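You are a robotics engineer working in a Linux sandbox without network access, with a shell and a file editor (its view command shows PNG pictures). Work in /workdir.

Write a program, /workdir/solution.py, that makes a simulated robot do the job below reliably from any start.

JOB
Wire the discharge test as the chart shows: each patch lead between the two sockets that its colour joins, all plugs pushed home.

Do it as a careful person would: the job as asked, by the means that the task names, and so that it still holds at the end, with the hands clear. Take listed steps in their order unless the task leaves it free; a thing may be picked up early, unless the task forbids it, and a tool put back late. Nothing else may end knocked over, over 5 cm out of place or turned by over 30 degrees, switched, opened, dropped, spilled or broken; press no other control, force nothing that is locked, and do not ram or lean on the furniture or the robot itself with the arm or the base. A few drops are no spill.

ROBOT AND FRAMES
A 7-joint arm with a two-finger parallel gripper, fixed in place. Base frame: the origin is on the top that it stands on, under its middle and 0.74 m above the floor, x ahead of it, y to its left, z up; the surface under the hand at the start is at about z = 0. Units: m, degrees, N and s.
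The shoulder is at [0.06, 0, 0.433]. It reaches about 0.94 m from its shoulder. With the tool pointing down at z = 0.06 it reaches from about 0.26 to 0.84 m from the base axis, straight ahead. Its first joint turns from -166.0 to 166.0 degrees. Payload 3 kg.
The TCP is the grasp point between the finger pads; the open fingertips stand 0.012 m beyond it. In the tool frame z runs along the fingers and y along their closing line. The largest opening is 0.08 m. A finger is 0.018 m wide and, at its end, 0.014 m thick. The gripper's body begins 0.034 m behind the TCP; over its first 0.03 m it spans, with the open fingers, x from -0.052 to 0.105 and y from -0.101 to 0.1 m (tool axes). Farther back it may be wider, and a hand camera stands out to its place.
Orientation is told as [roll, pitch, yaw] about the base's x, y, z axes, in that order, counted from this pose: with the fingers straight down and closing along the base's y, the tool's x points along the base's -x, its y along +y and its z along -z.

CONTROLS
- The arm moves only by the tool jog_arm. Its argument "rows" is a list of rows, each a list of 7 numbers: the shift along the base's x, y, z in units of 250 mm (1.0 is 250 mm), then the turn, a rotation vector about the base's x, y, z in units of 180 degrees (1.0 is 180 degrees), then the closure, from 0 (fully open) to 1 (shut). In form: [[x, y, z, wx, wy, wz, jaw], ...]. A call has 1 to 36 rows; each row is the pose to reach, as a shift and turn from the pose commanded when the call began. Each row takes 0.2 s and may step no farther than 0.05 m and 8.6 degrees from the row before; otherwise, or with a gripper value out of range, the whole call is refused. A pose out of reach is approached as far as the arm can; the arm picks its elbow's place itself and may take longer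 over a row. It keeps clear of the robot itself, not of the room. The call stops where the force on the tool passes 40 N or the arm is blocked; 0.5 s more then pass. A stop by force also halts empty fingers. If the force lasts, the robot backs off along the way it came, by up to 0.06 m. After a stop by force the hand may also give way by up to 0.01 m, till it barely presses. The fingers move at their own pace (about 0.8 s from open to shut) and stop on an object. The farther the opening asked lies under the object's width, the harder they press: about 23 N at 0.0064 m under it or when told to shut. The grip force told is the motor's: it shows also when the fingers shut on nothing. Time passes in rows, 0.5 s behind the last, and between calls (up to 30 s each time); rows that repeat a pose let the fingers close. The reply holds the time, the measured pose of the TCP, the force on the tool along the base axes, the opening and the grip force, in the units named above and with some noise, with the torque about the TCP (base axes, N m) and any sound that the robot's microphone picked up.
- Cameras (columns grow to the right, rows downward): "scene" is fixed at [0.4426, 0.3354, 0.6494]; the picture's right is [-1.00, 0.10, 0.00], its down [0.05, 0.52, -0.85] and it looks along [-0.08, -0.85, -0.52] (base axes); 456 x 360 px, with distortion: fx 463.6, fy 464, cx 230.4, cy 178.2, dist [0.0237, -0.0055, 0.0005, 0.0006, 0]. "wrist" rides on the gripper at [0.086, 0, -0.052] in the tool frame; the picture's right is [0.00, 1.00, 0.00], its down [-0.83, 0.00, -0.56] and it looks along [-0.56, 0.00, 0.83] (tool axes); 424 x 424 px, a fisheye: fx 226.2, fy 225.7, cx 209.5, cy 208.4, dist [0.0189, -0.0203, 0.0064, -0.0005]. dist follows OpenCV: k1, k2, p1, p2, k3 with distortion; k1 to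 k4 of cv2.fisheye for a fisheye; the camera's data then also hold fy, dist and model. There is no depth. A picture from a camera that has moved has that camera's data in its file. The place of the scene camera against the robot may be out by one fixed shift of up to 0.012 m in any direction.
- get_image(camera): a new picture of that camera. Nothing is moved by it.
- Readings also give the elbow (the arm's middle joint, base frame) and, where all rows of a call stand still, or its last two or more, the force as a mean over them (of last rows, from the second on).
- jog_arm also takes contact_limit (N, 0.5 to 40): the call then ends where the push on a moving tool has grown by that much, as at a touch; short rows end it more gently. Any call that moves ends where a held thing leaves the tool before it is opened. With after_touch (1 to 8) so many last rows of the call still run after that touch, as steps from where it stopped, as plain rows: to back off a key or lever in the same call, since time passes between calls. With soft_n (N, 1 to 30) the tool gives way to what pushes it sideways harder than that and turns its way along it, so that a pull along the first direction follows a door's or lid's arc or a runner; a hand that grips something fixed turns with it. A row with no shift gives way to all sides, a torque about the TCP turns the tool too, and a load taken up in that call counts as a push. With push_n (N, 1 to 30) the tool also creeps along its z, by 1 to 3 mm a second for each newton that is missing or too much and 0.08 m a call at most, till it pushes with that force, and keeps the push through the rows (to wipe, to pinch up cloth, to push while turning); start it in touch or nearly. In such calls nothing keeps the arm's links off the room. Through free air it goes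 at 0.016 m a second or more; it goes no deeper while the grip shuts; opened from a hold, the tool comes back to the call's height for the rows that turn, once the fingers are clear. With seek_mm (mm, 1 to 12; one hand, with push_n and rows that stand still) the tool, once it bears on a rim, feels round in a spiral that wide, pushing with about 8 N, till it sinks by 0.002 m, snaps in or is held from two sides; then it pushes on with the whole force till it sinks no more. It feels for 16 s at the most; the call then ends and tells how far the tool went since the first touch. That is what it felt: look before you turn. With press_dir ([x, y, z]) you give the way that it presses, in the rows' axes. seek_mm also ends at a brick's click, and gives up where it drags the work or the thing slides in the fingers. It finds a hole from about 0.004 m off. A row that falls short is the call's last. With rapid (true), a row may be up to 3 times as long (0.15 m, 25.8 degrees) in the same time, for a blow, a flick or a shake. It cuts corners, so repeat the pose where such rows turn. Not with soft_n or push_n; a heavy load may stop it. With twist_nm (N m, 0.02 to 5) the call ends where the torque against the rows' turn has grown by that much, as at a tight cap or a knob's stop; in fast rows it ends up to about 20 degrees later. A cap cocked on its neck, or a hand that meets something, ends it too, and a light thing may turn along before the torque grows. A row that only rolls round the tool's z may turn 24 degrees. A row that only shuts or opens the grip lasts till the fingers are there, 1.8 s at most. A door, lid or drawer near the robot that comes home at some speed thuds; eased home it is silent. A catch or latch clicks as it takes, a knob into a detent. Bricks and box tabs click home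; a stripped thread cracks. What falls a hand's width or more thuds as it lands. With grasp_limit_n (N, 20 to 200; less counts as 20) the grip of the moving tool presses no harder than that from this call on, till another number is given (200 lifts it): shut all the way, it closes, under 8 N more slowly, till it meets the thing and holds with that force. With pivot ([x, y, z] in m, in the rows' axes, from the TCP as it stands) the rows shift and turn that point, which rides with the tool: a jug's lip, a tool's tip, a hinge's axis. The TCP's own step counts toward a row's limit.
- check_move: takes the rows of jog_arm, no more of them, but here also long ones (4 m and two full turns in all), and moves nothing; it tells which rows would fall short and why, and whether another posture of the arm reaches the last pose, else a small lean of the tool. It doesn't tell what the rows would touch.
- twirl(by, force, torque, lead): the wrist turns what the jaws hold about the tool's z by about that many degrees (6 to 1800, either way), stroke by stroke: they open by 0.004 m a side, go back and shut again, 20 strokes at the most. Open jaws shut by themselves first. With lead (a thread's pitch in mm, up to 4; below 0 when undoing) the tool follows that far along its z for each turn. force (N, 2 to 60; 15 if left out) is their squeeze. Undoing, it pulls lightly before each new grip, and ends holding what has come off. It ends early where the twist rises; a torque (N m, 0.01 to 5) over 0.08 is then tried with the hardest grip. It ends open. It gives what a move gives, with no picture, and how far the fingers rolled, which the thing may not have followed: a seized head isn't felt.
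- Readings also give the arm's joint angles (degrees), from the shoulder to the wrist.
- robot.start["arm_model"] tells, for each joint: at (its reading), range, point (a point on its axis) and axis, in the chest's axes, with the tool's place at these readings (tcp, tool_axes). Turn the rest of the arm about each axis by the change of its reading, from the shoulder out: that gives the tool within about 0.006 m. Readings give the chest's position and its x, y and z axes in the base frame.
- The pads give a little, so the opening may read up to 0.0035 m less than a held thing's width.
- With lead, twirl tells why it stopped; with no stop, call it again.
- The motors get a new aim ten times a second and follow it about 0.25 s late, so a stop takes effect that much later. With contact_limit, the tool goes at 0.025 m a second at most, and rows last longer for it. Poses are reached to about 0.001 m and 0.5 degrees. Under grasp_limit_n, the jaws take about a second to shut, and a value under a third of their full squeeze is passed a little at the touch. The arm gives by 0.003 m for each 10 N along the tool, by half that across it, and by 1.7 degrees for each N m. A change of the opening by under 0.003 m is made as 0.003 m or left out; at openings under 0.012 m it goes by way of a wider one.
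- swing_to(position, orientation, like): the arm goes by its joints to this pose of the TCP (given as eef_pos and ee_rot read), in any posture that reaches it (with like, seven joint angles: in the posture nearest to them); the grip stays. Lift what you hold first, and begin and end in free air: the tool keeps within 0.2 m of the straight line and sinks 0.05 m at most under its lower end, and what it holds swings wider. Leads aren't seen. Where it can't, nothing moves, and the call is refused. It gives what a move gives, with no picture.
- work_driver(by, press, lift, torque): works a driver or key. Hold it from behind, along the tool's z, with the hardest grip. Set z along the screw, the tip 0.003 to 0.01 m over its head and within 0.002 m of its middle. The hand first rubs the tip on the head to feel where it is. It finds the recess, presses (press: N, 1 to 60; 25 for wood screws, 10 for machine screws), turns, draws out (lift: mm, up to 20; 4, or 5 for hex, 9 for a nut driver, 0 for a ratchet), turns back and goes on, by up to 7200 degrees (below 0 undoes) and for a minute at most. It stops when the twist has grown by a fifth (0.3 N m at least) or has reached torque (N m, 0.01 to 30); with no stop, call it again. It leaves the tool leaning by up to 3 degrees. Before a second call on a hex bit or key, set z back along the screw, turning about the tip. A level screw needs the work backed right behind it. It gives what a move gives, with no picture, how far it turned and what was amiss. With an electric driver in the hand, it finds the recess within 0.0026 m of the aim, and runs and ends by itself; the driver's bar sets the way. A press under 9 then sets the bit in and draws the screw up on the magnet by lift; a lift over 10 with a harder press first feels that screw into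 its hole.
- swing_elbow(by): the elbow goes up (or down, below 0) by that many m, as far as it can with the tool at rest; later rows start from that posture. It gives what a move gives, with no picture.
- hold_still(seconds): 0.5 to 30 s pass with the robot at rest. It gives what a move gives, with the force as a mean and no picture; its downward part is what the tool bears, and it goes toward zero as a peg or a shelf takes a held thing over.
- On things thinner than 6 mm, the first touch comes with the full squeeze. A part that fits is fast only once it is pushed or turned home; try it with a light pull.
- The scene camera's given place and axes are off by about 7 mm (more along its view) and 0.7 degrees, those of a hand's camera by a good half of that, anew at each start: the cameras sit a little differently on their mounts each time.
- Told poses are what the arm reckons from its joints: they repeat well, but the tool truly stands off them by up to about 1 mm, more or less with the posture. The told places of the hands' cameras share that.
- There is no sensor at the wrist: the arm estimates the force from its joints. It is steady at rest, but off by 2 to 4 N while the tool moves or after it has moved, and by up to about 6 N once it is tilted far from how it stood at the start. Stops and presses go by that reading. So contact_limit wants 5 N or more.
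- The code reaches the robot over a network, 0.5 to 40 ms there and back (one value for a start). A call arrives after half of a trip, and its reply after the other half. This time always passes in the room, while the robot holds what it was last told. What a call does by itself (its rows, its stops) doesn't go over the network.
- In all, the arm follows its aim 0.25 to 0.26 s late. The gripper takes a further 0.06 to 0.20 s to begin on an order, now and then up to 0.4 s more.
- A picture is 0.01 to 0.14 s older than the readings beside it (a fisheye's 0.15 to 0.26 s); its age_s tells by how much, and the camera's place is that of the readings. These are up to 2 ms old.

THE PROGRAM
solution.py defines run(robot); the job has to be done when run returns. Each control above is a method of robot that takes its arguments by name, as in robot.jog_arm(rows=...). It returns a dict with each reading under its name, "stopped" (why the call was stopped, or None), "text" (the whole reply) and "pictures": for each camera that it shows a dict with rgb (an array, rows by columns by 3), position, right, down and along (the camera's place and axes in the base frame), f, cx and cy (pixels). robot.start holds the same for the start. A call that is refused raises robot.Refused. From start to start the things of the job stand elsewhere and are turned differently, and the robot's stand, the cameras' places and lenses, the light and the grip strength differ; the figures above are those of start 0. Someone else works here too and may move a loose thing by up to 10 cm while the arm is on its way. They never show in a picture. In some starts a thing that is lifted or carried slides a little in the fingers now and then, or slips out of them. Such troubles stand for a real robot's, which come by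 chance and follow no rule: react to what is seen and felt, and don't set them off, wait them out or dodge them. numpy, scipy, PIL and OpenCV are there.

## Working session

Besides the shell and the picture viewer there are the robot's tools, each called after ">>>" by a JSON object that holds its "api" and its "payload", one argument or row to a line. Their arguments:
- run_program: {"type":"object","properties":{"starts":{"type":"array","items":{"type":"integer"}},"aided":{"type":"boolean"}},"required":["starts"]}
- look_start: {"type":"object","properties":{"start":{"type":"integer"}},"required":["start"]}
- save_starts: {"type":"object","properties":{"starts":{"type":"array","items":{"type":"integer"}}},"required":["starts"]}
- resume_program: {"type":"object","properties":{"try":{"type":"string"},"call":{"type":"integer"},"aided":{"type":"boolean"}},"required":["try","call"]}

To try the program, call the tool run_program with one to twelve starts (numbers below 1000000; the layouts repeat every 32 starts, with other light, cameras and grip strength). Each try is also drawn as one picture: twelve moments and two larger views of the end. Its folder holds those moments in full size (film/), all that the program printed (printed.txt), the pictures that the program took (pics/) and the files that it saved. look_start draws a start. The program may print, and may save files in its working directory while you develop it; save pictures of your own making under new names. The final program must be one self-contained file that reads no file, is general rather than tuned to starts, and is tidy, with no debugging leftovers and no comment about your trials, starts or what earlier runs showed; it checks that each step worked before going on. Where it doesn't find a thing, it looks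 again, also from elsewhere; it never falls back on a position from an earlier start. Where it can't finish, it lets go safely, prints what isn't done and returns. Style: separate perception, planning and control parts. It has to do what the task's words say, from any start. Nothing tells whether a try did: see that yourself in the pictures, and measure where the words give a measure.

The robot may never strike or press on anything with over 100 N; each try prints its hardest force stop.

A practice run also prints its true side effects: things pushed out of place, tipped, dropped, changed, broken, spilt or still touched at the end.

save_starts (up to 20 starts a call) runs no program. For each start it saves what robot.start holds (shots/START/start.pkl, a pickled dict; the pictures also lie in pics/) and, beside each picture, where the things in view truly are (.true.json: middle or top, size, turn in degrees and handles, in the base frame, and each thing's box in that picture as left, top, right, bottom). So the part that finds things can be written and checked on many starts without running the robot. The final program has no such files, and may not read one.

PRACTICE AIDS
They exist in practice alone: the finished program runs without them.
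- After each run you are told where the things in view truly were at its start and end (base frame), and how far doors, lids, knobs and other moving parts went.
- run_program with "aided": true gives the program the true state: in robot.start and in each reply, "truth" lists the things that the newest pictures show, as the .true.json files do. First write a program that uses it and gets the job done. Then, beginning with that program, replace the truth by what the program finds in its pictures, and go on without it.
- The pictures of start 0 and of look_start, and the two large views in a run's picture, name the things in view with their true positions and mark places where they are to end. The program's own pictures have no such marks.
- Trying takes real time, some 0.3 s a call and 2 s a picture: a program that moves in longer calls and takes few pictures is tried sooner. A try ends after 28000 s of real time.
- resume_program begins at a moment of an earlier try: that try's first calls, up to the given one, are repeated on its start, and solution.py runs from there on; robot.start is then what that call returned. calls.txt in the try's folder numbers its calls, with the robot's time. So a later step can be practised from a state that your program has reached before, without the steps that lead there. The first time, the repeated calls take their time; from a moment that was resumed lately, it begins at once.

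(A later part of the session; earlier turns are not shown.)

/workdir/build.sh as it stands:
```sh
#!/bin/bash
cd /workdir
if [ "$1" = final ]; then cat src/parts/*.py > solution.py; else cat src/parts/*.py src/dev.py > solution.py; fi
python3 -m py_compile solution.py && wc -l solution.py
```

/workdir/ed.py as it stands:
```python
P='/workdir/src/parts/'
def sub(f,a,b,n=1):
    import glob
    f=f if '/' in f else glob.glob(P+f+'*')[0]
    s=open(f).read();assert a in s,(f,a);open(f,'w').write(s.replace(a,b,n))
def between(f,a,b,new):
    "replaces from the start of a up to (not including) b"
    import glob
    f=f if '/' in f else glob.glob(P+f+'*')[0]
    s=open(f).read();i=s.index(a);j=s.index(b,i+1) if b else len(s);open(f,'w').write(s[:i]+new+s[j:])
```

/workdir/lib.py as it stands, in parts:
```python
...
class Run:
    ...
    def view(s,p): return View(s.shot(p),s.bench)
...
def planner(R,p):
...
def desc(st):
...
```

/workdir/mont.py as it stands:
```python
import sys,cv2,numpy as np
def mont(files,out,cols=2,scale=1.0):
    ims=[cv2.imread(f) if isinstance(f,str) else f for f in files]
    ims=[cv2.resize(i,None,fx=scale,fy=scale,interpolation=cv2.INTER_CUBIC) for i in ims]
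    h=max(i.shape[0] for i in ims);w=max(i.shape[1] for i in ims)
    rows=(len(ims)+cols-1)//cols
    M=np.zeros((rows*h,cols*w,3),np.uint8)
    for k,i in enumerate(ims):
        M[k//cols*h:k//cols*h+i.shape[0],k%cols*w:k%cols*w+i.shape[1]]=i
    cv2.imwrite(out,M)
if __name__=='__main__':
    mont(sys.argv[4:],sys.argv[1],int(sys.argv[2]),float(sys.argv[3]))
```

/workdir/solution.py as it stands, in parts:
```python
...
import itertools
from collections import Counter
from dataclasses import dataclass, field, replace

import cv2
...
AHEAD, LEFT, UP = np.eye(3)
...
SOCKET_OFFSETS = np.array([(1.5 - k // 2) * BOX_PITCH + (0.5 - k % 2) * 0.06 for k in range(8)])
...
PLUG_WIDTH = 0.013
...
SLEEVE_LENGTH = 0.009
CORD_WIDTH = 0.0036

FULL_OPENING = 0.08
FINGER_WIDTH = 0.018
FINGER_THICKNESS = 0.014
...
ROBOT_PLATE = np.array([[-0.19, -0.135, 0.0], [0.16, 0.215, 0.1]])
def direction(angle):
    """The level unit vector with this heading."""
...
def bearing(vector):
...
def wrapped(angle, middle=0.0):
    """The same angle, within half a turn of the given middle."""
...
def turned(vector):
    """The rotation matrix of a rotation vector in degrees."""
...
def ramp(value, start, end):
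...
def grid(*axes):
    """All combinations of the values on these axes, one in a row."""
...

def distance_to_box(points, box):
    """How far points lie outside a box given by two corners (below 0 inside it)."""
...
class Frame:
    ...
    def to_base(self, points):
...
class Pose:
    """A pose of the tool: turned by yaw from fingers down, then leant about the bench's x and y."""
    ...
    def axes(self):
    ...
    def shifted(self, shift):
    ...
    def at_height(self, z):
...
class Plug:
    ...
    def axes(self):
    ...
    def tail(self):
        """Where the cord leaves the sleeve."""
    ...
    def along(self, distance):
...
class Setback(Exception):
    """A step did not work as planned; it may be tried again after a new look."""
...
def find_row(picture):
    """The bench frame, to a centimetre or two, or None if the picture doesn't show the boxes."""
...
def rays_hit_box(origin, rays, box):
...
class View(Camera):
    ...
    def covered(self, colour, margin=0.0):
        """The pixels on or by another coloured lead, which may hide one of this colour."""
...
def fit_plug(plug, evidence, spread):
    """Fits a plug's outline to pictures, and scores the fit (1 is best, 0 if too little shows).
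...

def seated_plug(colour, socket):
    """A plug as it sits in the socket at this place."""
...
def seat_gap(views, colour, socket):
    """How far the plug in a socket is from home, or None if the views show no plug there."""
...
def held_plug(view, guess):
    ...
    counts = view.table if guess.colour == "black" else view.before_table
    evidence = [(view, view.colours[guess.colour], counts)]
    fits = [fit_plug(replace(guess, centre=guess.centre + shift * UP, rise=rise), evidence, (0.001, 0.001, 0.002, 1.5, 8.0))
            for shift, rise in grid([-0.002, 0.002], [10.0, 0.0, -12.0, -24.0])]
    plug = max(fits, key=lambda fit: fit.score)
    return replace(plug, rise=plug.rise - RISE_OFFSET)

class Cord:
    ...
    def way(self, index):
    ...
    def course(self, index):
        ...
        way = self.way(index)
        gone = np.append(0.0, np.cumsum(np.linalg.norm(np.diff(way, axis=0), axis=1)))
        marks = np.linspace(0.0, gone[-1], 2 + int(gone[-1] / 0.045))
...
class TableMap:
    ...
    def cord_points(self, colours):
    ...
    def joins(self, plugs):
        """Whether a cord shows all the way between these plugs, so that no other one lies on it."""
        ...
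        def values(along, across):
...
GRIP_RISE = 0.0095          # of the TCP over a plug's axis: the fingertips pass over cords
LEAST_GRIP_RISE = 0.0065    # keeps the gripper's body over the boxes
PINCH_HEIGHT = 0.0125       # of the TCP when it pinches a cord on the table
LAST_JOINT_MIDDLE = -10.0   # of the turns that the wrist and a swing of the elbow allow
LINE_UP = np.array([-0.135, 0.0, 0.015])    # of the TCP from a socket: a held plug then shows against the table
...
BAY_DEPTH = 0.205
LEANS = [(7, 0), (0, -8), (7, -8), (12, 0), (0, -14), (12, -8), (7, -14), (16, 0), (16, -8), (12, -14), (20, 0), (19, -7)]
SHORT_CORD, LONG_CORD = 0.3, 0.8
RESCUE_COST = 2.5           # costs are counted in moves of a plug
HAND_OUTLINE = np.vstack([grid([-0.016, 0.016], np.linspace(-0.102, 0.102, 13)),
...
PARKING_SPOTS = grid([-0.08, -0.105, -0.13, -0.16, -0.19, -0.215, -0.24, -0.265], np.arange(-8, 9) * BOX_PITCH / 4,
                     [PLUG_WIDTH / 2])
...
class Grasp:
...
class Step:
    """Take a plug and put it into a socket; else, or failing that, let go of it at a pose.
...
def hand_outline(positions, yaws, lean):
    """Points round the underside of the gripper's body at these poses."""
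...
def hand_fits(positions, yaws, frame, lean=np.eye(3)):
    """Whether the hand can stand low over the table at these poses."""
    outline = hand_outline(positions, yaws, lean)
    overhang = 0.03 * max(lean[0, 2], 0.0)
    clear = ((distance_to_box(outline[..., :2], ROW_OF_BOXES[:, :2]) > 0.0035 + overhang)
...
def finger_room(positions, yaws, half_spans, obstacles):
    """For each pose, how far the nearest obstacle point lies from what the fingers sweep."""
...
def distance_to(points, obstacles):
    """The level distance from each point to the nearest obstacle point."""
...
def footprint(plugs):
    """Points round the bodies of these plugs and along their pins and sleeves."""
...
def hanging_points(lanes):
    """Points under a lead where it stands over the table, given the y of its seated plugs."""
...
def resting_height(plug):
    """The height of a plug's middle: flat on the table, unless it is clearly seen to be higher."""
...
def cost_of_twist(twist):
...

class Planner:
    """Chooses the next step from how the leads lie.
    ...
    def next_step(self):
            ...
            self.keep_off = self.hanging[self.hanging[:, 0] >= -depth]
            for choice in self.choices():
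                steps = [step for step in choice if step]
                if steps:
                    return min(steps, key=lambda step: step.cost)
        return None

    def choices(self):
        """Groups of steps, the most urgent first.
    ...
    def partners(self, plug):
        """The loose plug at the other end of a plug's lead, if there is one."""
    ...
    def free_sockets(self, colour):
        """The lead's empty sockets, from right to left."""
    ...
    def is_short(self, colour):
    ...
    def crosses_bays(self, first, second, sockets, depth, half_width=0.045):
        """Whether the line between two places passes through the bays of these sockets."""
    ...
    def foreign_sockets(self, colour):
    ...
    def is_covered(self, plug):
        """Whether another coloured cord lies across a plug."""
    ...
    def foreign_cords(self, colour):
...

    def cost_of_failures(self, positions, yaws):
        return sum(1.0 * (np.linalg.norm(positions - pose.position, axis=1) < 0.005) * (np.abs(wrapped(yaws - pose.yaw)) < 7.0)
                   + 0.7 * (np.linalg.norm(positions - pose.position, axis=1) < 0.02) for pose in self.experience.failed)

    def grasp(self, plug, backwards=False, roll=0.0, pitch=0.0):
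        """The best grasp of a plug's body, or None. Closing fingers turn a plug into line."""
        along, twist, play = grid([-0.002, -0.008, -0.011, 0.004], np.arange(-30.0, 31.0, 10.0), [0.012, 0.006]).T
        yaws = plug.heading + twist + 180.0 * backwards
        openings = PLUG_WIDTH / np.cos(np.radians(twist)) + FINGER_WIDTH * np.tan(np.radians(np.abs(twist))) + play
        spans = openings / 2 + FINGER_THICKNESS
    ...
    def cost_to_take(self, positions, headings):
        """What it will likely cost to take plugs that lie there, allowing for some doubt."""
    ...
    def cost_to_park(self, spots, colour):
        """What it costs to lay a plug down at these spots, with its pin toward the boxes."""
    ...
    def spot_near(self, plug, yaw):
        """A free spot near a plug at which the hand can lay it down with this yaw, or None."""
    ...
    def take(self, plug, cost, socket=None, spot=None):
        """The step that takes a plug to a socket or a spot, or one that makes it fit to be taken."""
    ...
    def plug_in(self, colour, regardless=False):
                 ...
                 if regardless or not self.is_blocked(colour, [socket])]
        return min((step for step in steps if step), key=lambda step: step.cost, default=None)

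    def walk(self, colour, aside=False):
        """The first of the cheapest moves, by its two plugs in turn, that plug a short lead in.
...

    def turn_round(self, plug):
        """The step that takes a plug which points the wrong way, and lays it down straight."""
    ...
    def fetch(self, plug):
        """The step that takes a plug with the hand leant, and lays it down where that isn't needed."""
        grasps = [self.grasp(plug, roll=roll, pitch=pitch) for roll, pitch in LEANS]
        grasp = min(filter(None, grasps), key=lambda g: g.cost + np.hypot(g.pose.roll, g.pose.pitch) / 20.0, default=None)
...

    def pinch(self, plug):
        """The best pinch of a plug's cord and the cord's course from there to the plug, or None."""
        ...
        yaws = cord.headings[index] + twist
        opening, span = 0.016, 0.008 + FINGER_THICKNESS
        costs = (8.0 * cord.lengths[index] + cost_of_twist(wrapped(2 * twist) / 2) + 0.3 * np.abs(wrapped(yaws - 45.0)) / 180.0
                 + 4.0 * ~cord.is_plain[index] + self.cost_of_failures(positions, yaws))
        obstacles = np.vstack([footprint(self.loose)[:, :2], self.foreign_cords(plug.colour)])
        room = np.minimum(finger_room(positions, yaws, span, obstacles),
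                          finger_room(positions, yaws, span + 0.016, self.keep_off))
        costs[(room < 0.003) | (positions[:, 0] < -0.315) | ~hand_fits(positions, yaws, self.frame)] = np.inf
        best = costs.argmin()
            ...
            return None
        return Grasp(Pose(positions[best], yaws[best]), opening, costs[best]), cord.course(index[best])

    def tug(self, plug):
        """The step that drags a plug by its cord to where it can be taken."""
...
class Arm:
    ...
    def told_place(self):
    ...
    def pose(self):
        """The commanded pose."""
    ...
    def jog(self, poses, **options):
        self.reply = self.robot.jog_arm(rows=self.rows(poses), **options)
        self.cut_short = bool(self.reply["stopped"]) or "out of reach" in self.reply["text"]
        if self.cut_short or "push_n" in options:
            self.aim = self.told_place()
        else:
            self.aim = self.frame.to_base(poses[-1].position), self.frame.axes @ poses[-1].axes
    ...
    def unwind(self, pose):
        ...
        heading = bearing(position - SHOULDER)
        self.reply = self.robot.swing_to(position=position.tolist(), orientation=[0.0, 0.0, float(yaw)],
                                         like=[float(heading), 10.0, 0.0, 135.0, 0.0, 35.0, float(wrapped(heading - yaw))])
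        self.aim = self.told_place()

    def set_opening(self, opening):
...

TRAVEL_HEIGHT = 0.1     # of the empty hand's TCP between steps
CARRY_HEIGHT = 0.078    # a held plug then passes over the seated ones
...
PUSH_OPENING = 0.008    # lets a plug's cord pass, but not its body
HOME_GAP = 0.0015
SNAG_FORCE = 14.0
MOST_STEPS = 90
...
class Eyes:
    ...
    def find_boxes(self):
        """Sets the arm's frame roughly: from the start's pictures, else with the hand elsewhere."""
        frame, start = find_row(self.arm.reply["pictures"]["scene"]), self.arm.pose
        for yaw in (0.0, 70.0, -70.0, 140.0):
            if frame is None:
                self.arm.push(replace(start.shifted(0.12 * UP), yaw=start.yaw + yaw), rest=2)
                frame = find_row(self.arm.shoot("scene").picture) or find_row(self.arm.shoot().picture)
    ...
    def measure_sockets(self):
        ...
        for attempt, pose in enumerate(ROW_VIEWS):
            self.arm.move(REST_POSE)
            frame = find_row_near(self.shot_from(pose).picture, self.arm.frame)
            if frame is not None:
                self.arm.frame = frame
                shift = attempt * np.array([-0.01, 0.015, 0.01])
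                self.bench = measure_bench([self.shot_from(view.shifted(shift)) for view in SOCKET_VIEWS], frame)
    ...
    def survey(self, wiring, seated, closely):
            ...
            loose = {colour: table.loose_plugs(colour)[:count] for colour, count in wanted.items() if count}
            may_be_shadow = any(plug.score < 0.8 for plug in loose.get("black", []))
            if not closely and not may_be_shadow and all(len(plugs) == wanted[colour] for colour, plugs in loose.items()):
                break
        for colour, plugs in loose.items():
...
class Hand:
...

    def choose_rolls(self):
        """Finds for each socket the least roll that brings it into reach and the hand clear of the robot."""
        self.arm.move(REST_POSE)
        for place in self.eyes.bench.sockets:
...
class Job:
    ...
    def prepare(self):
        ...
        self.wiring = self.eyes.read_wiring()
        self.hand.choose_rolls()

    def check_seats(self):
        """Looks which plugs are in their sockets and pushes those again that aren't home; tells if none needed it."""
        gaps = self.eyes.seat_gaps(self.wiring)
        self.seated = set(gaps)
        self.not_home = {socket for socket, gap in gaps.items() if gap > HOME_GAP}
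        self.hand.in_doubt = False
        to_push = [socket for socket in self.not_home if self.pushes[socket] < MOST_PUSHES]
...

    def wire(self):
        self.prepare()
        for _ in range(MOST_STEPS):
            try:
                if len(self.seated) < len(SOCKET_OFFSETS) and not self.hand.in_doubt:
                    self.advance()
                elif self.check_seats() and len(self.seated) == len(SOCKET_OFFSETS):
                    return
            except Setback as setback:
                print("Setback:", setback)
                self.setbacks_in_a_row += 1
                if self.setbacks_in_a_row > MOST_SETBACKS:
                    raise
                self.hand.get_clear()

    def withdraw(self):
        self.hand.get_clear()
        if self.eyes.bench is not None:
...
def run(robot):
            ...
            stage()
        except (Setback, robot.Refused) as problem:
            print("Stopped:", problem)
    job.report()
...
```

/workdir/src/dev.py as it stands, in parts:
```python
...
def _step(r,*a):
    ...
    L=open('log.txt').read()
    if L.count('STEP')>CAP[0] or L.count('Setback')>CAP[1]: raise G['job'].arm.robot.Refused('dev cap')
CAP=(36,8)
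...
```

View /workdir/runs/033_start75/film.png

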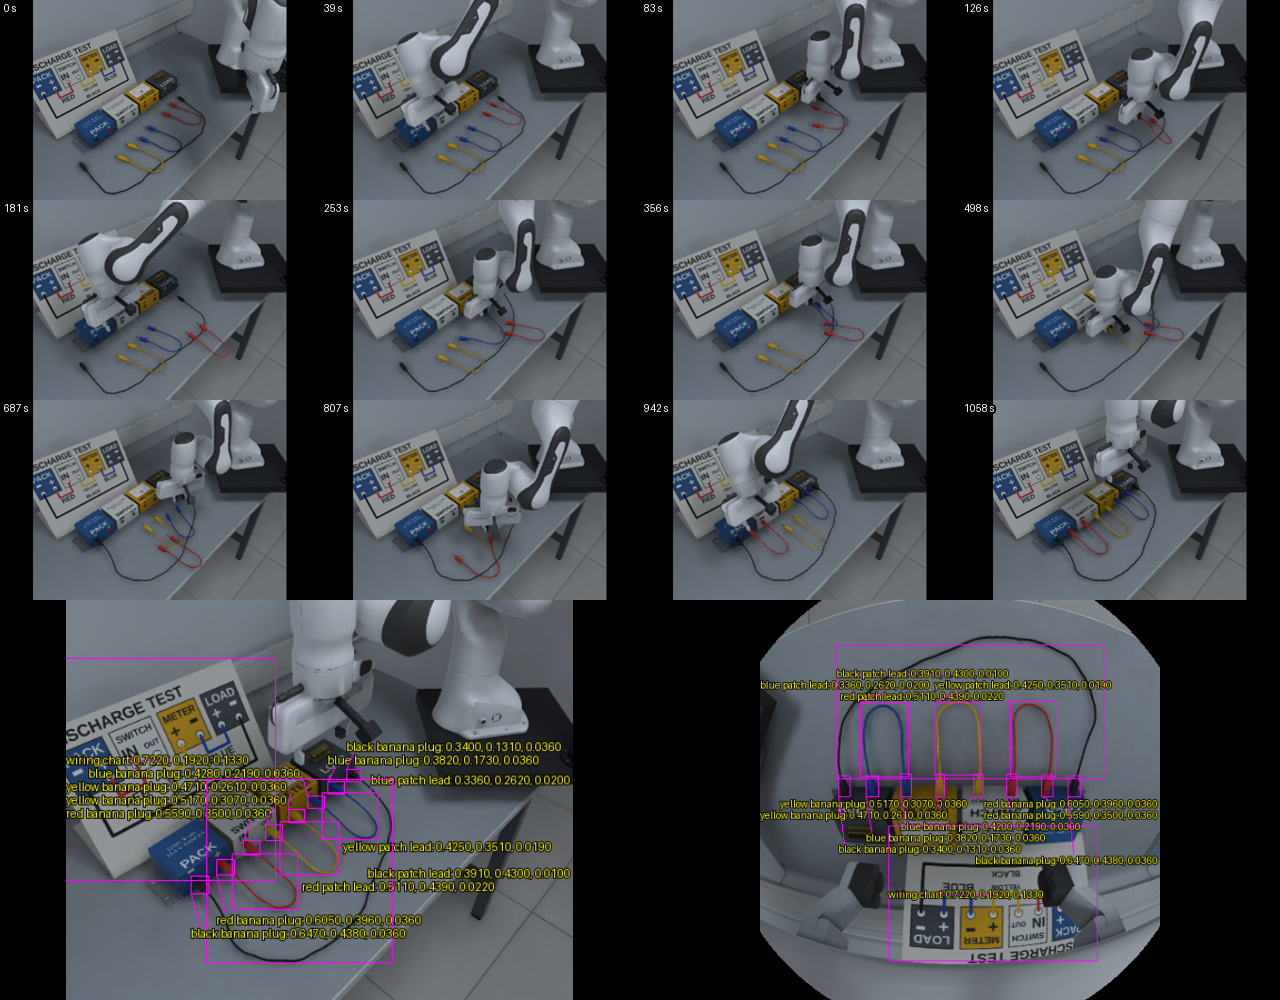

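```bash
cd /workdir && python3 - <<'E'
exec(open('/workdir/ed.py').read())
# refused calls count as setbacks; a refused swing is simply left out
sub('4a','''        self.reply = self.robot.swing_to(position=position.tolist(), orientation=[0.0, 0.0, float(yaw)],
                                         like=[float(heading), 10.0, 0.0, 135.0, 0.0, 35.0, float(wrapped(heading - yaw))])
        self.aim = self.told_place()
''','''        usual = [float(heading), 10.0, 0.0, 135.0, 0.0, 35.0, float(wrapped(heading - yaw))]
        with suppress(self.robot.Refused):
            self.reply = self.robot.swing_to(position=position.tolist(), orientation=[0.0, 0.0, float(yaw)], like=usual)
            self.aim = self.told_place()
''')
sub('4a','''        self.reply = self.robot.jog_arm(rows=self.rows(poses), **options)
''','''        try:
            self.reply = self.robot.jog_arm(rows=self.rows(poses), **options)
        except self.robot.Refused as refusal:
            raise Setback(f"a move was refused ({refusal})") from refusal
''')
sub('1_','from collections import Counter\n','from collections import Counter\nfrom contextlib import suppress\n')
sub('4b','''        """Sets the arm's frame roughly: from the start's pictures, else with the hand elsewhere."""
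        frame, start = find_row(self.arm.reply["pictures"]["scene"]), self.arm.pose
''','''        """Sets the arm's frame roughly; if the scene camera doesn't show the boxes, the hand goes elsewhere."""
        frame, start = find_row(self.arm.shoot("scene").picture), self.arm.pose.at_height(SEARCH_HEIGHT)
''')
sub('4b','''self.arm.push(replace(start.shifted(0.12 * UP), yaw=start.yaw + yaw), rest=2)''','''self.arm.push(start, replace(start, yaw=start.yaw + yaw), rest=2)''')
sub('4b','''TRAVEL_HEIGHT = 0.1     #''','''SEARCH_HEIGHT = 0.48    # of the TCP while the boxes are looked for
TRAVEL_HEIGHT = 0.1     #''')
sub('4b','''        self.arm.move(REST_POSE)
        for place in self.eyes.bench.sockets:
            rolls = np.sign(place[1]) * np.array([0.0, 5.0, 10.0, 14.0, 18.0])
            self.rolls.append(next((roll for roll in rolls if self.reaches(place, roll)), rolls[-1]))
''','''        self.arm.move(REST_POSE)
        self.rolls = [self.least_roll(place) for place in self.eyes.bench.sockets]
''')
sub('4b','''    def choose_rolls(self):
        """Finds for each socket the least roll that brings it into reach and the hand clear of the robot."""
''','''    def least_roll(self, place):
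        """The least roll that brings the socket at this place into reach and the hand clear of the robot."""
        rolls = np.sign(place[1]) * np.array([0.0, 5.0, 10.0, 14.0, 18.0])
        return next((roll for roll in rolls if self.reaches(place, roll)), rolls[-1])

    def choose_rolls(self):
''')
sub('4b','''        self.not_home = {socket for socket, gap in gaps.items() if gap > HOME_GAP}
''','''        self.not_home = {socket for socket, gap in gaps.items() if gap > (PUSHED_GAP if self.pushes[socket] else HOME_GAP)}
''')
sub('4b','''HOME_GAP = 0.0015
''','''HOME_GAP = 0.0015       # a plug that is seen to stand out farther is pushed again
PUSHED_GAP = 0.0025     # the same, once it has been pushed again
''')
between('4b','    def wire(self):','    def withdraw(self)','''    def wire(self):
        for _ in range(MOST_STEPS):
            try:
                if not self.hand.rolls:
                    self.prepare()
                elif len(self.seated) < len(SOCKET_OFFSETS) and not self.hand.in_doubt:
                    self.advance()
                elif self.check_seats() and len(self.seated) == len(SOCKET_OFFSETS):
                    return
            except Setback as setback:
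                print("Setback:", setback)
                self.setbacks_in_a_row += 1
                if self.setbacks_in_a_row > MOST_SETBACKS:
                    raise
                self.hand.get_clear()

''')
sub('4b','''        self.hand.choose_rolls()

''','''        self.hand.choose_rolls()
        self.setbacks_in_a_row = 0

''')
sub('4b','''        except (Setback, robot.Refused) as problem:
            print("Stopped:", problem)''','''        except Exception as problem:
            print("Stopped:", repr(problem))''')
sub('/workdir/src/dev.py',"raise G['job'].arm.robot.Refused('dev cap')","raise RuntimeError('dev cap')")
E
./build.sh final; python3 -m pyflakes solution.py 2>&1 | head; python3 -m vulture solution.py 2>&1 | head -3; awk 'length>120{print FILENAME": "FNR": "length}' src/parts/*.py | wc -l; awk 'length>120{print FNR": "length": "$0}' solution.py
```

```text
1776 solution.py
python3.13: No module named pyflakes
python3.13: No module named vulture
28
434: 121:         hidden = rays_hit_box(frame.to_base(self.position), rays @ frame.axes.T, ROBOT_PLATE + [[0, 0, 0.05], [0, 0, 0]])
581: 128:     fits = [fit_plug(replace(home, centre=home.along(-gap)), evidence, (0.005, 0.0007, 0.0, 1.5, 0.0)) for gap in (0.001, 0.01)]
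591: 124:     fits = [fit_plug(replace(guess, centre=guess.centre + shift * UP, rise=rise), evidence, (0.001, 0.001, 0.002, 1.5, 8.0))
607: 127:         self.lengths = np.array([np.linalg.norm(np.diff(self.way(index), axis=0), axis=1).sum() for index in range(len(gaps))])
647: 133:             self.evidence[colour] = [(view, image, mask & ~view.covered(colour)) for view, image, mask in zip(views, images, usable)]
726: 122: LEANS = [(7, 0), (0, -8), (7, -8), (12, 0), (0, -14), (12, -8), (7, -14), (16, 0), (16, -8), (12, -14), (20, 0), (19, -7)]
888: 124:         self.hanging = np.vstack([hanging_points(bench.sockets[sorted(seated & set(pair)), 1]) for pair in wiring.values()])
943: 124:         return self.experience.stuck[colour], colour != self.experience.going_aside, not self.table.joins(plugs), -way_to_go
979: 127:         return sum(1.0 * (np.linalg.norm(positions - pose.position, axis=1) < 0.005) * (np.abs(wrapped(yaws - pose.yaw)) < 7.0)
980: 121:                    + 0.7 * (np.linalg.norm(positions - pose.position, axis=1) < 0.02) for pose in self.experience.failed)
988: 128:         lean, usual_height = turned([roll, pitch, 0.0]), max(PLUG_WIDTH / 2 + GRIP_RISE, resting_height(plug) + LEAST_GRIP_RISE)
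994: 124:         costs = (cost_of_twist(twist) + 50.0 * np.abs(along + 0.002) + 0.15 * (play < 0.01) + 0.7 * ramp(room, 0.005, 0.001)
996: 123:                  + 200.0 * (heights - usual_height) + 1.2 * self.is_covered(plug) + self.cost_of_failures(positions, yaws))
1018: 124:         return np.mean([np.where(fits & (np.abs(twists - doubt) < 30.0), cost_of_twist(twists - doubt), RESCUE_COST).min(-1)
1090: 125:             moving[side] = np.where((apart > 0.04) & (ahead > -0.1) & (span < 0.19), 1.0 + arrival[:, None] + strain, np.inf)
1094: 125:                 in_the_way = self.crosses_bays(places[:, None], places[None], self.foreign_sockets(colour), BAY_DEPTH + 0.02)
1120: 124:         return None if grasp is None or spot is None else Step(plug, grasp, 0.0, release=Pose(spot + GRIP_RISE * UP, 180.0))
1125: 122:         grasp = min(filter(None, grasps), key=lambda g: g.cost + np.hypot(g.pose.roll, g.pose.pitch) / 20.0, default=None)
1142: 127:         costs = (8.0 * cord.lengths[index] + cost_of_twist(wrapped(2 * twist) / 2) + 0.3 * np.abs(wrapped(yaws - 45.0)) / 180.0
1172: 126:                 chain[:, link + 1] = chain[:, link] + offset * np.minimum(size / np.linalg.norm(offset, axis=1), 1.0)[:, None]
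1180: 150:                  + 15.0 * distance_to(places, good_spots) + 3.0 * length + 3.0 * np.maximum(-pulls[:, 0], 0.0) + swept + 0.3 * np.abs(headings) / 90.0
1291: 130:             if self.push(*targets[-attempt:], **options) and np.linalg.norm(self.measured.position - self.pose.position) < 0.0025:
1359: 129: CHART_VIEWS = [at(x, y, z, pitch=pitch) for y in (0.0, 0.05, -0.05) for x, z, pitch in ((0.02, 0.24, -25.0), (0.0, 0.22, -35.0))]
1427: 132:         sitting = [seated_plug(colour, self.bench.sockets[socket]) for colour in COLOURS for socket in seated & set(wiring[colour])]
1435: 122:             if not closely and not may_be_shadow and all(len(plugs) == wanted[colour] for colour, plugs in loose.items()):
1447: 127:         gaps = {socket: seat_gap(views, colour, self.bench.sockets[socket]) for colour in COLOURS for socket in wiring[colour]}
1559: 127:         poses = [Pose(place + 0.006 * lean - distance * AHEAD, roll=roll) for distance in (MOUTH_DISTANCE + 0.008, 0.04, 0.02)]
1717: 123:         self.not_home = {socket for socket, gap in gaps.items() if gap > (PUSHED_GAP if self.pushes[socket] else HOME_GAP)}
```

```bash
cd /workdir && cp solution.py v/before_tidy.py && cat lib.py && python3 - <<'E'
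exec(open('/workdir/ed.py').read())
sub('4b','self.arm.push(start, replace(start, yaw=start.yaw + yaw), rest=2)','self.arm.push(replace(start, yaw=start.yaw + yaw), rest=2)')

# ---- perception: line lengths
sub('2c','''        hidden = rays_hit_box(frame.to_base(self.position), rays @ frame.axes.T, ROBOT_PLATE + [[0, 0, 0.05], [0, 0, 0]])
''','''        top_of_plate = ROBOT_PLATE + [0.05 * UP, np.zeros(3)]
        hidden = rays_hit_box(frame.to_base(self.position), rays @ frame.axes.T, top_of_plate)
''')
sub('2d','''    fits = [fit_plug(replace(home, centre=home.along(-gap)), evidence, (0.005, 0.0007, 0.0, 1.5, 0.0)) for gap in (0.001, 0.01)]
    best = max(fits, key=lambda fit: fit.score)
''','''    guesses = [replace(home, centre=home.along(-gap)) for gap in (0.001, 0.01)]
    best = best_fit(guesses, evidence, (0.005, 0.0007, 0.0, 1.5, 0.0))
''')
sub('2d','''    evidence = [(view, view.colours[guess.colour], counts)]
    fits = [fit_plug(replace(guess, centre=guess.centre + shift * UP, rise=rise), evidence, (0.001, 0.001, 0.002, 1.5, 8.0))
            for shift, rise in grid([-0.002, 0.002], [10.0, 0.0, -12.0, -24.0])]
    plug = max(fits, key=lambda fit: fit.score)
''','''    guesses = [replace(guess, centre=guess.centre + shift * UP, rise=rise)
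               for shift, rise in grid([-0.002, 0.002], [10.0, 0.0, -12.0, -24.0])]
    plug = best_fit(guesses, [(view, view.colours[guess.colour], counts)], (0.001, 0.001, 0.002, 1.5, 8.0))
''')
sub('2d','''def seated_plug(colour, socket):''','''def best_fit(guesses, evidence, spread):
    return max((fit_plug(guess, evidence, spread) for guess in guesses), key=lambda fit: fit.score)


def seated_plug(colour, socket):''')
sub('2d','''        self.lengths = np.array([np.linalg.norm(np.diff(self.way(index), axis=0), axis=1).sum() for index in range(len(gaps))])
''','''        self.lengths = np.array([link_lengths(self.way(index)).sum() for index in range(len(gaps))])
''')
sub('2d','np.cumsum(np.linalg.norm(np.diff(way, axis=0), axis=1))','np.cumsum(link_lengths(way))')
sub('1_','''def distance_to_box(points, box):''','''def link_lengths(points):
    """The distance from each of a row of points to the next."""
    return np.linalg.norm(np.diff(points, axis=0), axis=1)


def distance_to_box(points, box):''')
sub('2d','''            self.evidence[colour] = [(view, image, mask & ~view.covered(colour)) for view, image, mask in zip(views, images, usable)]
''','''            counts = [mask & ~view.covered(colour) for view, mask in zip(views, usable)]
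            self.evidence[colour] = list(zip(views, images, counts))
''')

# ---- planning
sub('3a','''LEANS = [(7, 0), (0, -8), (7, -8), (12, 0), (0, -14), (12, -8), (7, -14), (16, 0), (16, -8), (12, -14), (20, 0), (19, -7)]
''','''LEANS = [(7, 0), (0, -8), (7, -8), (12, 0), (0, -14), (12, -8),
         (7, -14), (16, 0), (16, -8), (12, -14), (20, 0), (19, -7)]     # roll and pitch of the hand
''')
sub('3a','''        self.hanging = np.vstack([hanging_points(bench.sockets[sorted(seated & set(pair)), 1]) for pair in wiring.values()])
''','''        lanes = [bench.sockets[sorted(seated & set(pair)), 1] for pair in wiring.values()]
        self.hanging = np.vstack([hanging_points(of_lead) for of_lead in lanes])
''')
sub('3a','''        return self.experience.stuck[colour], colour != self.experience.going_aside, not self.table.joins(plugs), -way_to_go
''','''        lies_under = not self.table.joins(plugs)
        return self.experience.stuck[colour], colour != self.experience.going_aside, lies_under, -way_to_go
''')
between('3a','    def cost_of_failures(','    def grasp(','''    def cost_of_failures(self, positions, yaws):
        """What these grasps cost for being near, or the same as, ones that failed."""
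        costs = np.zeros(len(positions))
        for pose in self.experience.failed:
            distances = np.linalg.norm(positions - pose.position, axis=1)
            costs += 0.7 * (distances < 0.02) + 1.0 * ((distances < 0.005) & (np.abs(wrapped(yaws - pose.yaw)) < 7.0))
        return costs

''')
sub('3a','''        lean, usual_height = turned([roll, pitch, 0.0]), max(PLUG_WIDTH / 2 + GRIP_RISE, resting_height(plug) + LEAST_GRIP_RISE)
''','''        lean = turned([roll, pitch, 0.0])
        usual_height = max(PLUG_WIDTH / 2 + GRIP_RISE, resting_height(plug) + LEAST_GRIP_RISE)
''')
between('3a','        costs = (cost_of_twist(twist) + 50.0','        outline = hand_outline(positions, yaws, lean)\n        on_seated','''        on_cord = finger_room(positions, yaws, spans, self.foreign_cords(plug.colour)) == 0.0
        costs = (cost_of_twist(twist) + 50.0 * np.abs(along + 0.002) + 200.0 * (heights - usual_height)
                 + 0.15 * (play < 0.01) + 0.7 * ramp(room, 0.005, 0.001) + 0.2 * on_cord
                 + 1.2 * self.is_covered(plug) + self.cost_of_failures(positions, yaws))
''')
sub('3a','''        return np.mean([np.where(fits & (np.abs(twists - doubt) < 30.0), cost_of_twist(twists - doubt), RESCUE_COST).min(-1)
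                        for doubt in (-12.0, 0.0, 12.0)], axis=0)
''','''        costs = [np.where(fits & (np.abs(twists - doubt) < 30.0), cost_of_twist(twists - doubt), RESCUE_COST)
                 for doubt in (-12.0, 0.0, 12.0)]
        return np.min(costs, axis=-1).mean(0)
''')
between('3a','    def walk(self','    def turn_round(','''    def walking_costs(self, colour, places, aside):
        """What a move of a short lead's plug costs, together with the cheapest moves after it.

        places holds those of the right and the left plug, their two seats and the parking spots.
        All tables go by [side of the plug that moves, its new place, place of the other plug]."""
        swings = np.arange(-96.0, 97.0, 8.0)
        taking = self.cost_to_take(places[:, None], np.broadcast_to(swings, (len(places), len(swings))))
        taking[2:4] = np.inf
        parking = np.concatenate([np.full(4, np.inf), self.cost_to_park(places[4:], colour)])
        springy = self.table.cord_points([other for other in COLOURS if other != colour and self.is_short(other)])
        way_left = 6.0 * np.linalg.norm(places - places[2:4].mean(0), axis=1)
        staying = way_left + 0.6 * ramp(distance_to(places, springy), 0.045, 0.02)
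        in_the_way = self.crosses_bays(places[:, None], places[None], self.foreign_sockets(colour), BAY_DEPTH + 0.02)

        ahead, left = np.moveaxis((places[:, None] - places)[..., :2], 2, 0)
        moving, then_taking, ending = np.full((3, 2, len(places), len(places)), np.inf)
        for side, outward in enumerate((-1.0, 1.0)):
            apart, span = outward * left, np.hypot(ahead, left)
            arrival = parking.copy()
            arrival[2 + side] = np.inf if aside else 0.0
            strain = 0.5 * ramp(span, 0.13, 0.19) ** 2 + 0.3 * ramp(ahead, -0.06, -0.1) + 0.3 * ramp(apart, 0.055, 0.04)
            possible = (apart > 0.04) & (ahead > -0.1) & (span < 0.19)
            moving[side] = np.where(possible, 1.0 + arrival[:, None] + strain, np.inf)
            swing = -outward * (300.0 * (apart - 0.064) + 420.0 * np.maximum(ahead, 0.0))
            then_taking[side] = taking[np.arange(len(places)), np.abs(swing[..., None] - swings).argmin(-1)]
            if aside:
                at_rest = staying[:, None] + staying + then_taking[side] - way_left[:2].sum()
                ending[side] = np.where(in_the_way, np.inf, at_rest)
            else:
                ending[side, 2 + side, 3 - side] = 0.0

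        to_go = ending
        for _ in range(10):
            to_go = np.minimum(ending, then_taking + (moving + to_go).min(1)[::-1, :, None])
        return moving + to_go

    def walk(self, colour, aside=False):
        """The first of the cheapest moves, by its two plugs in turn, that plug a short lead in.

        With aside, they only bring it out of the other leads' bays."""
        plugs, sockets = self.plugs(colour), self.free_sockets(colour)
        forward = direction(bearing(0.5 * AHEAD + sum(direction(plug.heading) for plug in plugs)))
        plugs.sort(key=lambda plug: plug.centre @ np.cross(UP, forward))
        seats = [seated_plug(colour, self.bench.sockets[socket]).centre for socket in sockets]
        places = np.vstack([[plug.centre for plug in plugs], seats, PARKING_SPOTS])
        costs, steps = self.walking_costs(colour, places, aside), []
        for side, plug in enumerate(plugs):
            shifts, other_grasp = np.linalg.norm(places - plug.centre, axis=1), self.grasp(plugs[1 - side])
            trouble = (other_grasp.cost if other_grasp else RESCUE_COST) * ramp(shifts, 0.15, 0.05)
            into_loop = 3.0 * ramp((plugs[1 - side].centre - places) @ forward, 0.09, 0.13)
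            totals = np.where(shifts < 0.025, np.inf, costs[side, :, 1 - side] + trouble + into_loop)
            place = totals.argmin()
            if np.isfinite(totals[place]):
                goal = {"socket": sockets[side]} if place == 2 + side else {"spot": places[place]}
                steps.append(self.take(plug, totals[place], **goal))
        return cheapest(replace(step, aside=aside) for step in steps if step)

''')
sub('3a','''        return min((step for step in steps if step), key=lambda step: step.cost, default=None)
''','''        return cheapest(steps)
''')
sub('3a','''            for choice in self.choices():
                steps = [step for step in choice if step]
                if steps:
                    return min(steps, key=lambda step: step.cost)
        return None
''','''            for steps in self.choices():
                if any(steps):
                    return cheapest(steps)
        return None
''')
sub('3a','''class Planner:''','''def cheapest(steps):
    """The cheapest of those steps that aren't None, or None."""
    return min(filter(None, steps), key=lambda step: step.cost, default=None)


def dragged(course, pulls, moments=25):
    """Where a cord's points are, by [moment, pull, point], as each link follows the one before it."""
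    chain, chains = np.tile(course, (len(pulls), 1, 1)), []
    for _ in range(moments):
        chain[:, 0] += pulls / moments
        for link, length in enumerate(link_lengths(course)):
            offset = chain[:, link + 1] - chain[:, link]
            shrink = np.minimum(length / np.linalg.norm(offset, axis=1), 1.0)
            chain[:, link + 1] = chain[:, link] + offset * shrink[:, None]
        chains.append(chain.copy())
    return np.array(chains)


class Planner:''')
sub('3a','''        return None if grasp is None or spot is None else Step(plug, grasp, 0.0, release=Pose(spot + GRIP_RISE * UP, 180.0))
''','''        if grasp is None or spot is None:
            return None
        return Step(plug, grasp, 0.0, release=Pose(spot + GRIP_RISE * UP, 180.0))
''')
between('3a','        grasps = [self.grasp(plug, roll=roll, pitch=pitch) for roll, pitch in LEANS]','    def pinch(self','''        grasps = list(filter(None, (self.grasp(plug, roll=roll, pitch=pitch) for roll, pitch in LEANS)))
        spot = self.spot_near(plug, 0.0)
        if not grasps or spot is None:
            return None
        best = min(grasps, key=lambda grasp: grasp.cost + np.hypot(grasp.pose.roll, grasp.pose.pitch) / 20.0)
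        return Step(plug, best, 0.0, release=Pose(spot + GRIP_RISE * UP))

''')
sub('3a','''        opening, span = 0.016, 0.008 + FINGER_THICKNESS
        costs = (8.0 * cord.lengths[index] + cost_of_twist(wrapped(2 * twist) / 2) + 0.3 * np.abs(wrapped(yaws - 45.0)) / 180.0
                 + 4.0 * ~cord.is_plain[index] + self.cost_of_failures(positions, yaws))
''','''        costs = (8.0 * cord.lengths[index] + 4.0 * ~cord.is_plain[index] + cost_of_twist(wrapped(2 * twist) / 2)
                 + 0.3 * np.abs(wrapped(yaws - 45.0)) / 180.0 + self.cost_of_failures(positions, yaws))
''')
sub('3a','''        room = np.minimum(finger_room(positions, yaws, span, obstacles),
                          finger_room(positions, yaws, span + 0.016, self.keep_off))
''','''        room = np.minimum(finger_room(positions, yaws, PINCH_SPAN, obstacles),
                          finger_room(positions, yaws, PINCH_SPAN + 0.016, self.keep_off))
''')
sub('3a','Grasp(Pose(positions[best], yaws[best]), opening, costs[best])','Grasp(Pose(positions[best], yaws[best]), PINCH_OPENING, costs[best])')
sub('3a','''LAST_JOINT_MIDDLE =''','''PINCH_OPENING = 0.016
PINCH_SPAN = PINCH_OPENING / 2 + FINGER_THICKNESS
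LAST_JOINT_MIDDLE =''')
between('3a','    def tug(self',None,'''    def cost_of_pulls(self, plug, course, pulls, obstacles):
        """What it costs to drag a plug by each of these pulls at the start of its cord's course."""
        chains = dragged(course, pulls)
        places = np.column_stack([chains[-1, :, -1], np.full(len(pulls), PLUG_WIDTH / 2)])
        headings = bearing(chains[-1, :, -1] - chains[-1, :, -2])
        short_of = places + 0.3 * (plug.centre - places)
        good_spots = PARKING_SPOTS[self.cost_to_take(PARKING_SPOTS, np.zeros(len(PARKING_SPOTS))) == 0.0]
        taking = (self.cost_to_take(places, headings) + 0.5 * self.cost_to_take(short_of, headings)
                  + 15.0 * distance_to(places, good_spots) + 0.3 * np.abs(headings) / 90.0)
        sweeping = (distance_to(chains, obstacles).min(2) < 0.01).mean(0)
        crowding = 2.0 * ramp(distance_to(places, np.vstack([obstacles, self.hanging])), 0.045, 0.025)
        for partner in self.partners(plug) * self.is_short(plug.colour):
            own_side = np.sign(plug.tail[1] - partner.tail[1])
            crowding += 2.0 * ramp(own_side * (places[:, 1] - partner.centre[1]), 0.04, 0.0)
        in_vain = 5.0 * ramp(np.linalg.norm(places - plug.centre, axis=1), 0.025, 0.0)
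        effort = 3.0 * (np.linalg.norm(pulls, axis=1) + np.maximum(-pulls[:, 0], 0.0))
        return taking + sweeping + crowding + in_vain + effort

    def tug(self, plug):
        """The step that drags a plug by its cord to where it can be taken."""
        found = self.pinch(plug)
        if found is None:
            return None
        grasp, course = found
        free_length = link_lengths(course).sum()
        pulls = np.array([length * direction(heading)[:2] for length, heading in grid(PULL_LENGTHS, range(0, 360, 15))])
        ends, yaws = grasp.pose.position + pulls @ np.eye(2, 3), np.full(len(pulls), grasp.pose.yaw)
        obstacles = footprint([other for other in self.loose if other is not plug])
        allowed = hand_fits(np.linspace(grasp.pose.position, ends, 8)[1:], yaws, self.frame).all(0)
        allowed &= ends[:, 0] > -0.3
        allowed &= finger_room(ends, yaws, PINCH_SPAN, np.vstack([obstacles, self.hanging])) > 0.005
        for socket in self.seated & set(self.wiring[plug.colour]):
            slack = (SHORT_CORD if self.is_short(plug.colour) else LONG_CORD) + 0.025 - free_length
            allowed &= np.linalg.norm(ends - (self.bench.sockets[socket] - 0.04 * AHEAD), axis=1) < 0.85 * slack
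        if not allowed.any():
            return None
        costs = np.where(allowed, self.cost_of_pulls(plug, course, pulls, obstacles), np.inf)
        release = replace(grasp.pose, position=ends[costs.argmin()]).at_height(np.clip(0.35 * free_length, 0.03, 0.06))
        return Step(plug, grasp, 0.1 * costs.min(), release=release, by_cord=True)
''')
sub('3a','SHORT_CORD, LONG_CORD = 0.3, 0.8\n','PULL_LENGTHS = [0.03, 0.05, 0.08, 0.11, 0.15, 0.2, 0.25]\n')
sub('1_','CORD_WIDTH = 0.0036\n','CORD_WIDTH = 0.0036\nSHORT_CORD, LONG_CORD = 0.3, 0.8\n')

# ---- control
sub('4a','''            if self.push(*targets[-attempt:], **options) and np.linalg.norm(self.measured.position - self.pose.position) < 0.0025:
                return
''','''            went = self.push(*targets[-attempt:], **options)
            if went and np.linalg.norm(self.measured.position - self.pose.position) < 0.0025:
                return
''')
sub('4b','''CHART_VIEWS = [at(x, y, z, pitch=pitch) for y in (0.0, 0.05, -0.05) for x, z, pitch in ((0.02, 0.24, -25.0), (0.0, 0.22, -35.0))]
''','''CHART_VIEWS = [at(x, y, z, pitch=pitch) for y in (0.0, 0.05, -0.05)
               for x, z, pitch in ((0.02, 0.24, -25.0), (0.0, 0.22, -35.0))]
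''')
sub('4b','''        sitting = [seated_plug(colour, self.bench.sockets[socket]) for colour in COLOURS for socket in seated & set(wiring[colour])]
''','''        sitting = [seated_plug(colour, self.bench.sockets[socket])
                   for colour in COLOURS for socket in seated & set(wiring[colour])]
''')
sub('4b','''            may_be_shadow = any(plug.score < 0.8 for plug in loose.get("black", []))
            if not closely and not may_be_shadow and all(len(plugs) == wanted[colour] for colour, plugs in loose.items()):
''','''            all_found = all(len(plugs) == wanted[colour] for colour, plugs in loose.items())
            may_be_shadow = any(plug.score < 0.8 for plug in loose.get("black", []))
            if all_found and not may_be_shadow and not closely:
''')
sub('4b','''        gaps = {socket: seat_gap(views, colour, self.bench.sockets[socket]) for colour in COLOURS for socket in wiring[colour]}
''','''        gaps = {socket: seat_gap(views, colour, self.bench.sockets[socket])
                for colour in COLOURS for socket in wiring[colour]}
''')
sub('4b','''        poses = [Pose(place + 0.006 * lean - distance * AHEAD, roll=roll) for distance in (MOUTH_DISTANCE + 0.008, 0.04, 0.02)]
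''','''        distances = (MOUTH_DISTANCE + 0.008, 0.04, 0.02)
        poses = [Pose(place + 0.006 * lean - distance * AHEAD, roll=roll) for distance in distances]
''')
sub('4b','''        self.not_home = {socket for socket, gap in gaps.items() if gap > (PUSHED_GAP if self.pushes[socket] else HOME_GAP)}
''','''        self.not_home = {socket for socket in gaps if gaps[socket] > (PUSHED_GAP if self.pushes[socket] else HOME_GAP)}
''')
E
./build.sh final; awk 'length>120{print FNR": "length": "$0}' solution.py
python3 - <<'E'
import ast,re
src=open('/workdir/solution.py').read();t=ast.parse(src)
names=set()
for n in ast.walk(t):
    if isinstance(n,(ast.FunctionDef,ast.ClassDef)): names.add(n.name)
    elif isinstance(n,ast.Name) and isinstance(n.ctx,ast.Store): names.add(n.id)
    elif isinstance(n,ast.Attribute) and isinstance(n.ctx,ast.Store): names.add(n.attr)
    elif isinstance(n,ast.alias): names.add((n.asname or n.name).split('.')[0])
    elif isinstance(n,ast.arg): names.add(n.arg)
print([n for n in names if len(re.findall(r'\b'+n+r'\b',src))<2])
E
```

```text
import pickle,glob,time,sys,numpy as np
from mont import mont
DBG={}
for _f in sorted(glob.glob('/workdir/src/parts/*.py')): exec(compile(open(_f).read(),_f,'exec'))
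GS=[0,2,3,4,5,7,9,11,13,14]
def gathered(s):
    o,h,out=pickle.load(open(f'runs/012_start{s}/gather.pkl','rb'))
    return Frame(o[0],o[1],h),[(x[0],Shot(*x[1:5]),x[5]) for x in out]
def bgr(a): return np.ascontiguousarray(a[...,::-1])
def bench_for(s):
    o,h,S,m=pickle.load(open('v/benches.pkl','rb'))[s];return Bench(Frame(o[0],o[1],h),S,m)
def true_plugs(truth,b):
    out=[]
    for x in truth:
        if 'plug' in x['name']:
            h=wrapped(x['yaw']+90-b.frame.heading);rise=x['tilt']-90
            out.append(Plug(x['name'].split()[0],b.frame.from_base(np.array(x['centre']))-.0105*direction(h),h,rise))
    return out
def show_map(M,plugs=(),truth=()):
    C=M.colours
    m=np.dstack([C['blue']+C['black'],C['yellow']+C['black'],C['red']+C['yellow']+C['black']])
    m=(np.clip(m,0,1)*200).astype(np.uint8);m[~M.seen]=(0,50,0);m=np.ascontiguousarray(m[::-1,::-1])
    px=lambda p:(int((M.y[-1]-p[1])/M.CELL),int((M.x[-1]-p[0])/M.CELL))
    for p in plugs: cv2.arrowedLine(m,px(p.along(-.016)),px(p.along(.036)),(0,255,0),1)
    for p in truth: cv2.circle(m,px(p.centre),2,(255,0,255),-1)
    return m
def crop(view,plug,img=None,half=40,k=4,outline=True):
    c=view.project(plug.centre).astype(int);im=bgr(view.rgb) if img is None else cv2.cvtColor((img*255).astype(np.uint8),cv2.COLOR_GRAY2BGR)
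    im=cv2.copyMakeBorder(im,300,300,300,300,0)[c[1]-half+300:c[1]+half+300,c[0]-half+300:c[0]+half+300]
    im=cv2.resize(im,None,fx=k,fy=k,interpolation=cv2.INTER_CUBIC)
    if outline:
      for part in PLUG_PARTS:
        q=(view.project(plug.centre+part@plug.axes.T)-c+half+.5)*k-.5
        cv2.polylines(im,[cv2.convexHull((q*16).astype(np.int32))],True,(0,255,0),1,cv2.LINE_AA,4)
    return im
import json,os
class Run:
    def __init__(s,name):
        s.d=glob.glob(f'runs/{name}')[0];b,s.meta,s.surveys=pickle.load(open(s.d+'/meta.pkl','rb'))
        s.files=sorted(glob.glob(s.d+'/pics/*.png'),key=lambda f:int(os.path.basename(f).split("_")[0]))[-len(s.meta):]
        s.bench=Bench(Frame(b[0][0],b[0][1],b[1]),b[2],b[3])
    def shot(s,p):
        "p counts from 1 as in the log"
        n,pic,tcp,ax,op,tr=s.meta[p-1];f=s.files[p-1]
        return Shot({**pic,'rgb':cv2.imread(f)[...,::-1].copy()},tcp,ax,op)
    def view(s,p): return View(s.shot(p),s.bench)
    def truth(s,p): return true_plugs(s.meta[p-1][5] or [],s.bench)
    def tcp(s,p): return s.bench.frame.from_base(s.meta[p-1][2])
def mm(v): return np.round(np.array(v)*1000,1).tolist()
def pd(p): return f"{p.colour[:3]}{mm(p.centre)}h{p.heading:.0f}r{p.rise:.0f}s{p.score:.2f}"
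def any_bench(s):
    B=pickle.load(open('v/benches.pkl','rb'))
    if s in B: return bench_for(s)
    f=glob.glob(f'runs/017_start{s}/bench.pkl')
    if f:
        o,h,S,m=pickle.load(open(f[0],'rb'));return Bench(Frame(o[0],o[1],h),S,m)
    st=pickle.load(open(f'shots/{s}/start.pkl','rb'));return Bench(find_row(st['pictures']['scene']))
def start_truth(s):
    out={}
    for c in ('scene','wrist'):
        d=json.load(open(f'shots/{s}/pics/000_{c}.true.json'))
        for x in d.get('things',d): out[(x['name'],tuple(x['centre']))]=x
    return list(out.values())
W={'red': [1, 2], 'yellow': [3, 4], 'blue': [5, 6], 'black': [0, 7]}
def planner(R,p):
    n,k,seated,failed=[x for x in R.surveys if x[0]==p][0];seated=set(seated)
    sitting=[seated_plug(c,R.bench.sockets[s]) for c in COLOURS for s in seated&set(W[c])]
    M=TableMap([R.view(i) for i in range(p-k+1,p+1)],sitting)
    loose=[q for c in COLOURS for q in M.loose_plugs(c)[:len(set(W[c])-seated)]]
    return Planner(R.bench,W,seated,loose,M,Experience([Pose(a,b) for a,b in failed]))
def desc(st):
    if st is None: return None
    f=lambda v:np.round(np.array(v[:2])*1000).astype(int).tolist();g=st.grasp.pose
    return f"{st.plug.colour} {f(st.plug.centre)} h{st.plug.heading:.0f} y{g.yaw:.0f} lean{g.roll:.0f},{g.pitch:.0f} c{st.grasp.cost:.1f} -> "+(f"socket {st.socket}" if st.socket is not None else f"{f(st.release.position)}")+(f' CORD at {f(g.position)}' if st.by_cord else '')+f" cost {st.cost:.1f}"
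1824 solution.py
['run']
```

```bash
cd /workdir && cat > t_same.py <<'E'
exec(open('lib.py').read())
import types
old=types.ModuleType('old');sys.modules['old']=old;exec(open('v/before_tidy.py').read(),old.__dict__)
name=sys.argv[1];R=Run(name);n=d=c=0
for p,*_ in R.surveys:
    P=planner(R,p);O=old.Planner(P.bench,P.wiring,P.seated,P.loose,P.table,P.experience)
    a,b=P.next_step(),O.next_step();n+=1;c+=bool(a and a.by_cord)
    if desc(a)!=desc(b): d+=1;print(name,p,desc(a),'|',desc(b))
    for q in P.loose[:2]:
        a,b=P.tug(q),O.tug(q)
        if desc(a)!=desc(b): d+=1;print(name,p,'tug',desc(a),'|',desc(b))
print(name,n,'states',c,'cord',d,'differ')
E
nproc; for r in 033_start65 033_start47 032_start34 033_start75 032_start36 033_start67; do python3 t_same.py $r & done; wait
```

```text
2
033_start67 17 states 2 cord 0 differ
033_start65 17 states 2 cord 0 differ
033_start47 19 states 2 cord 0 differ
032_start36 21 states 1 cord 0 differ
032_start34 18 states 0 cord 0 differ
033_start75 25 states 0 cord 0 differ
```

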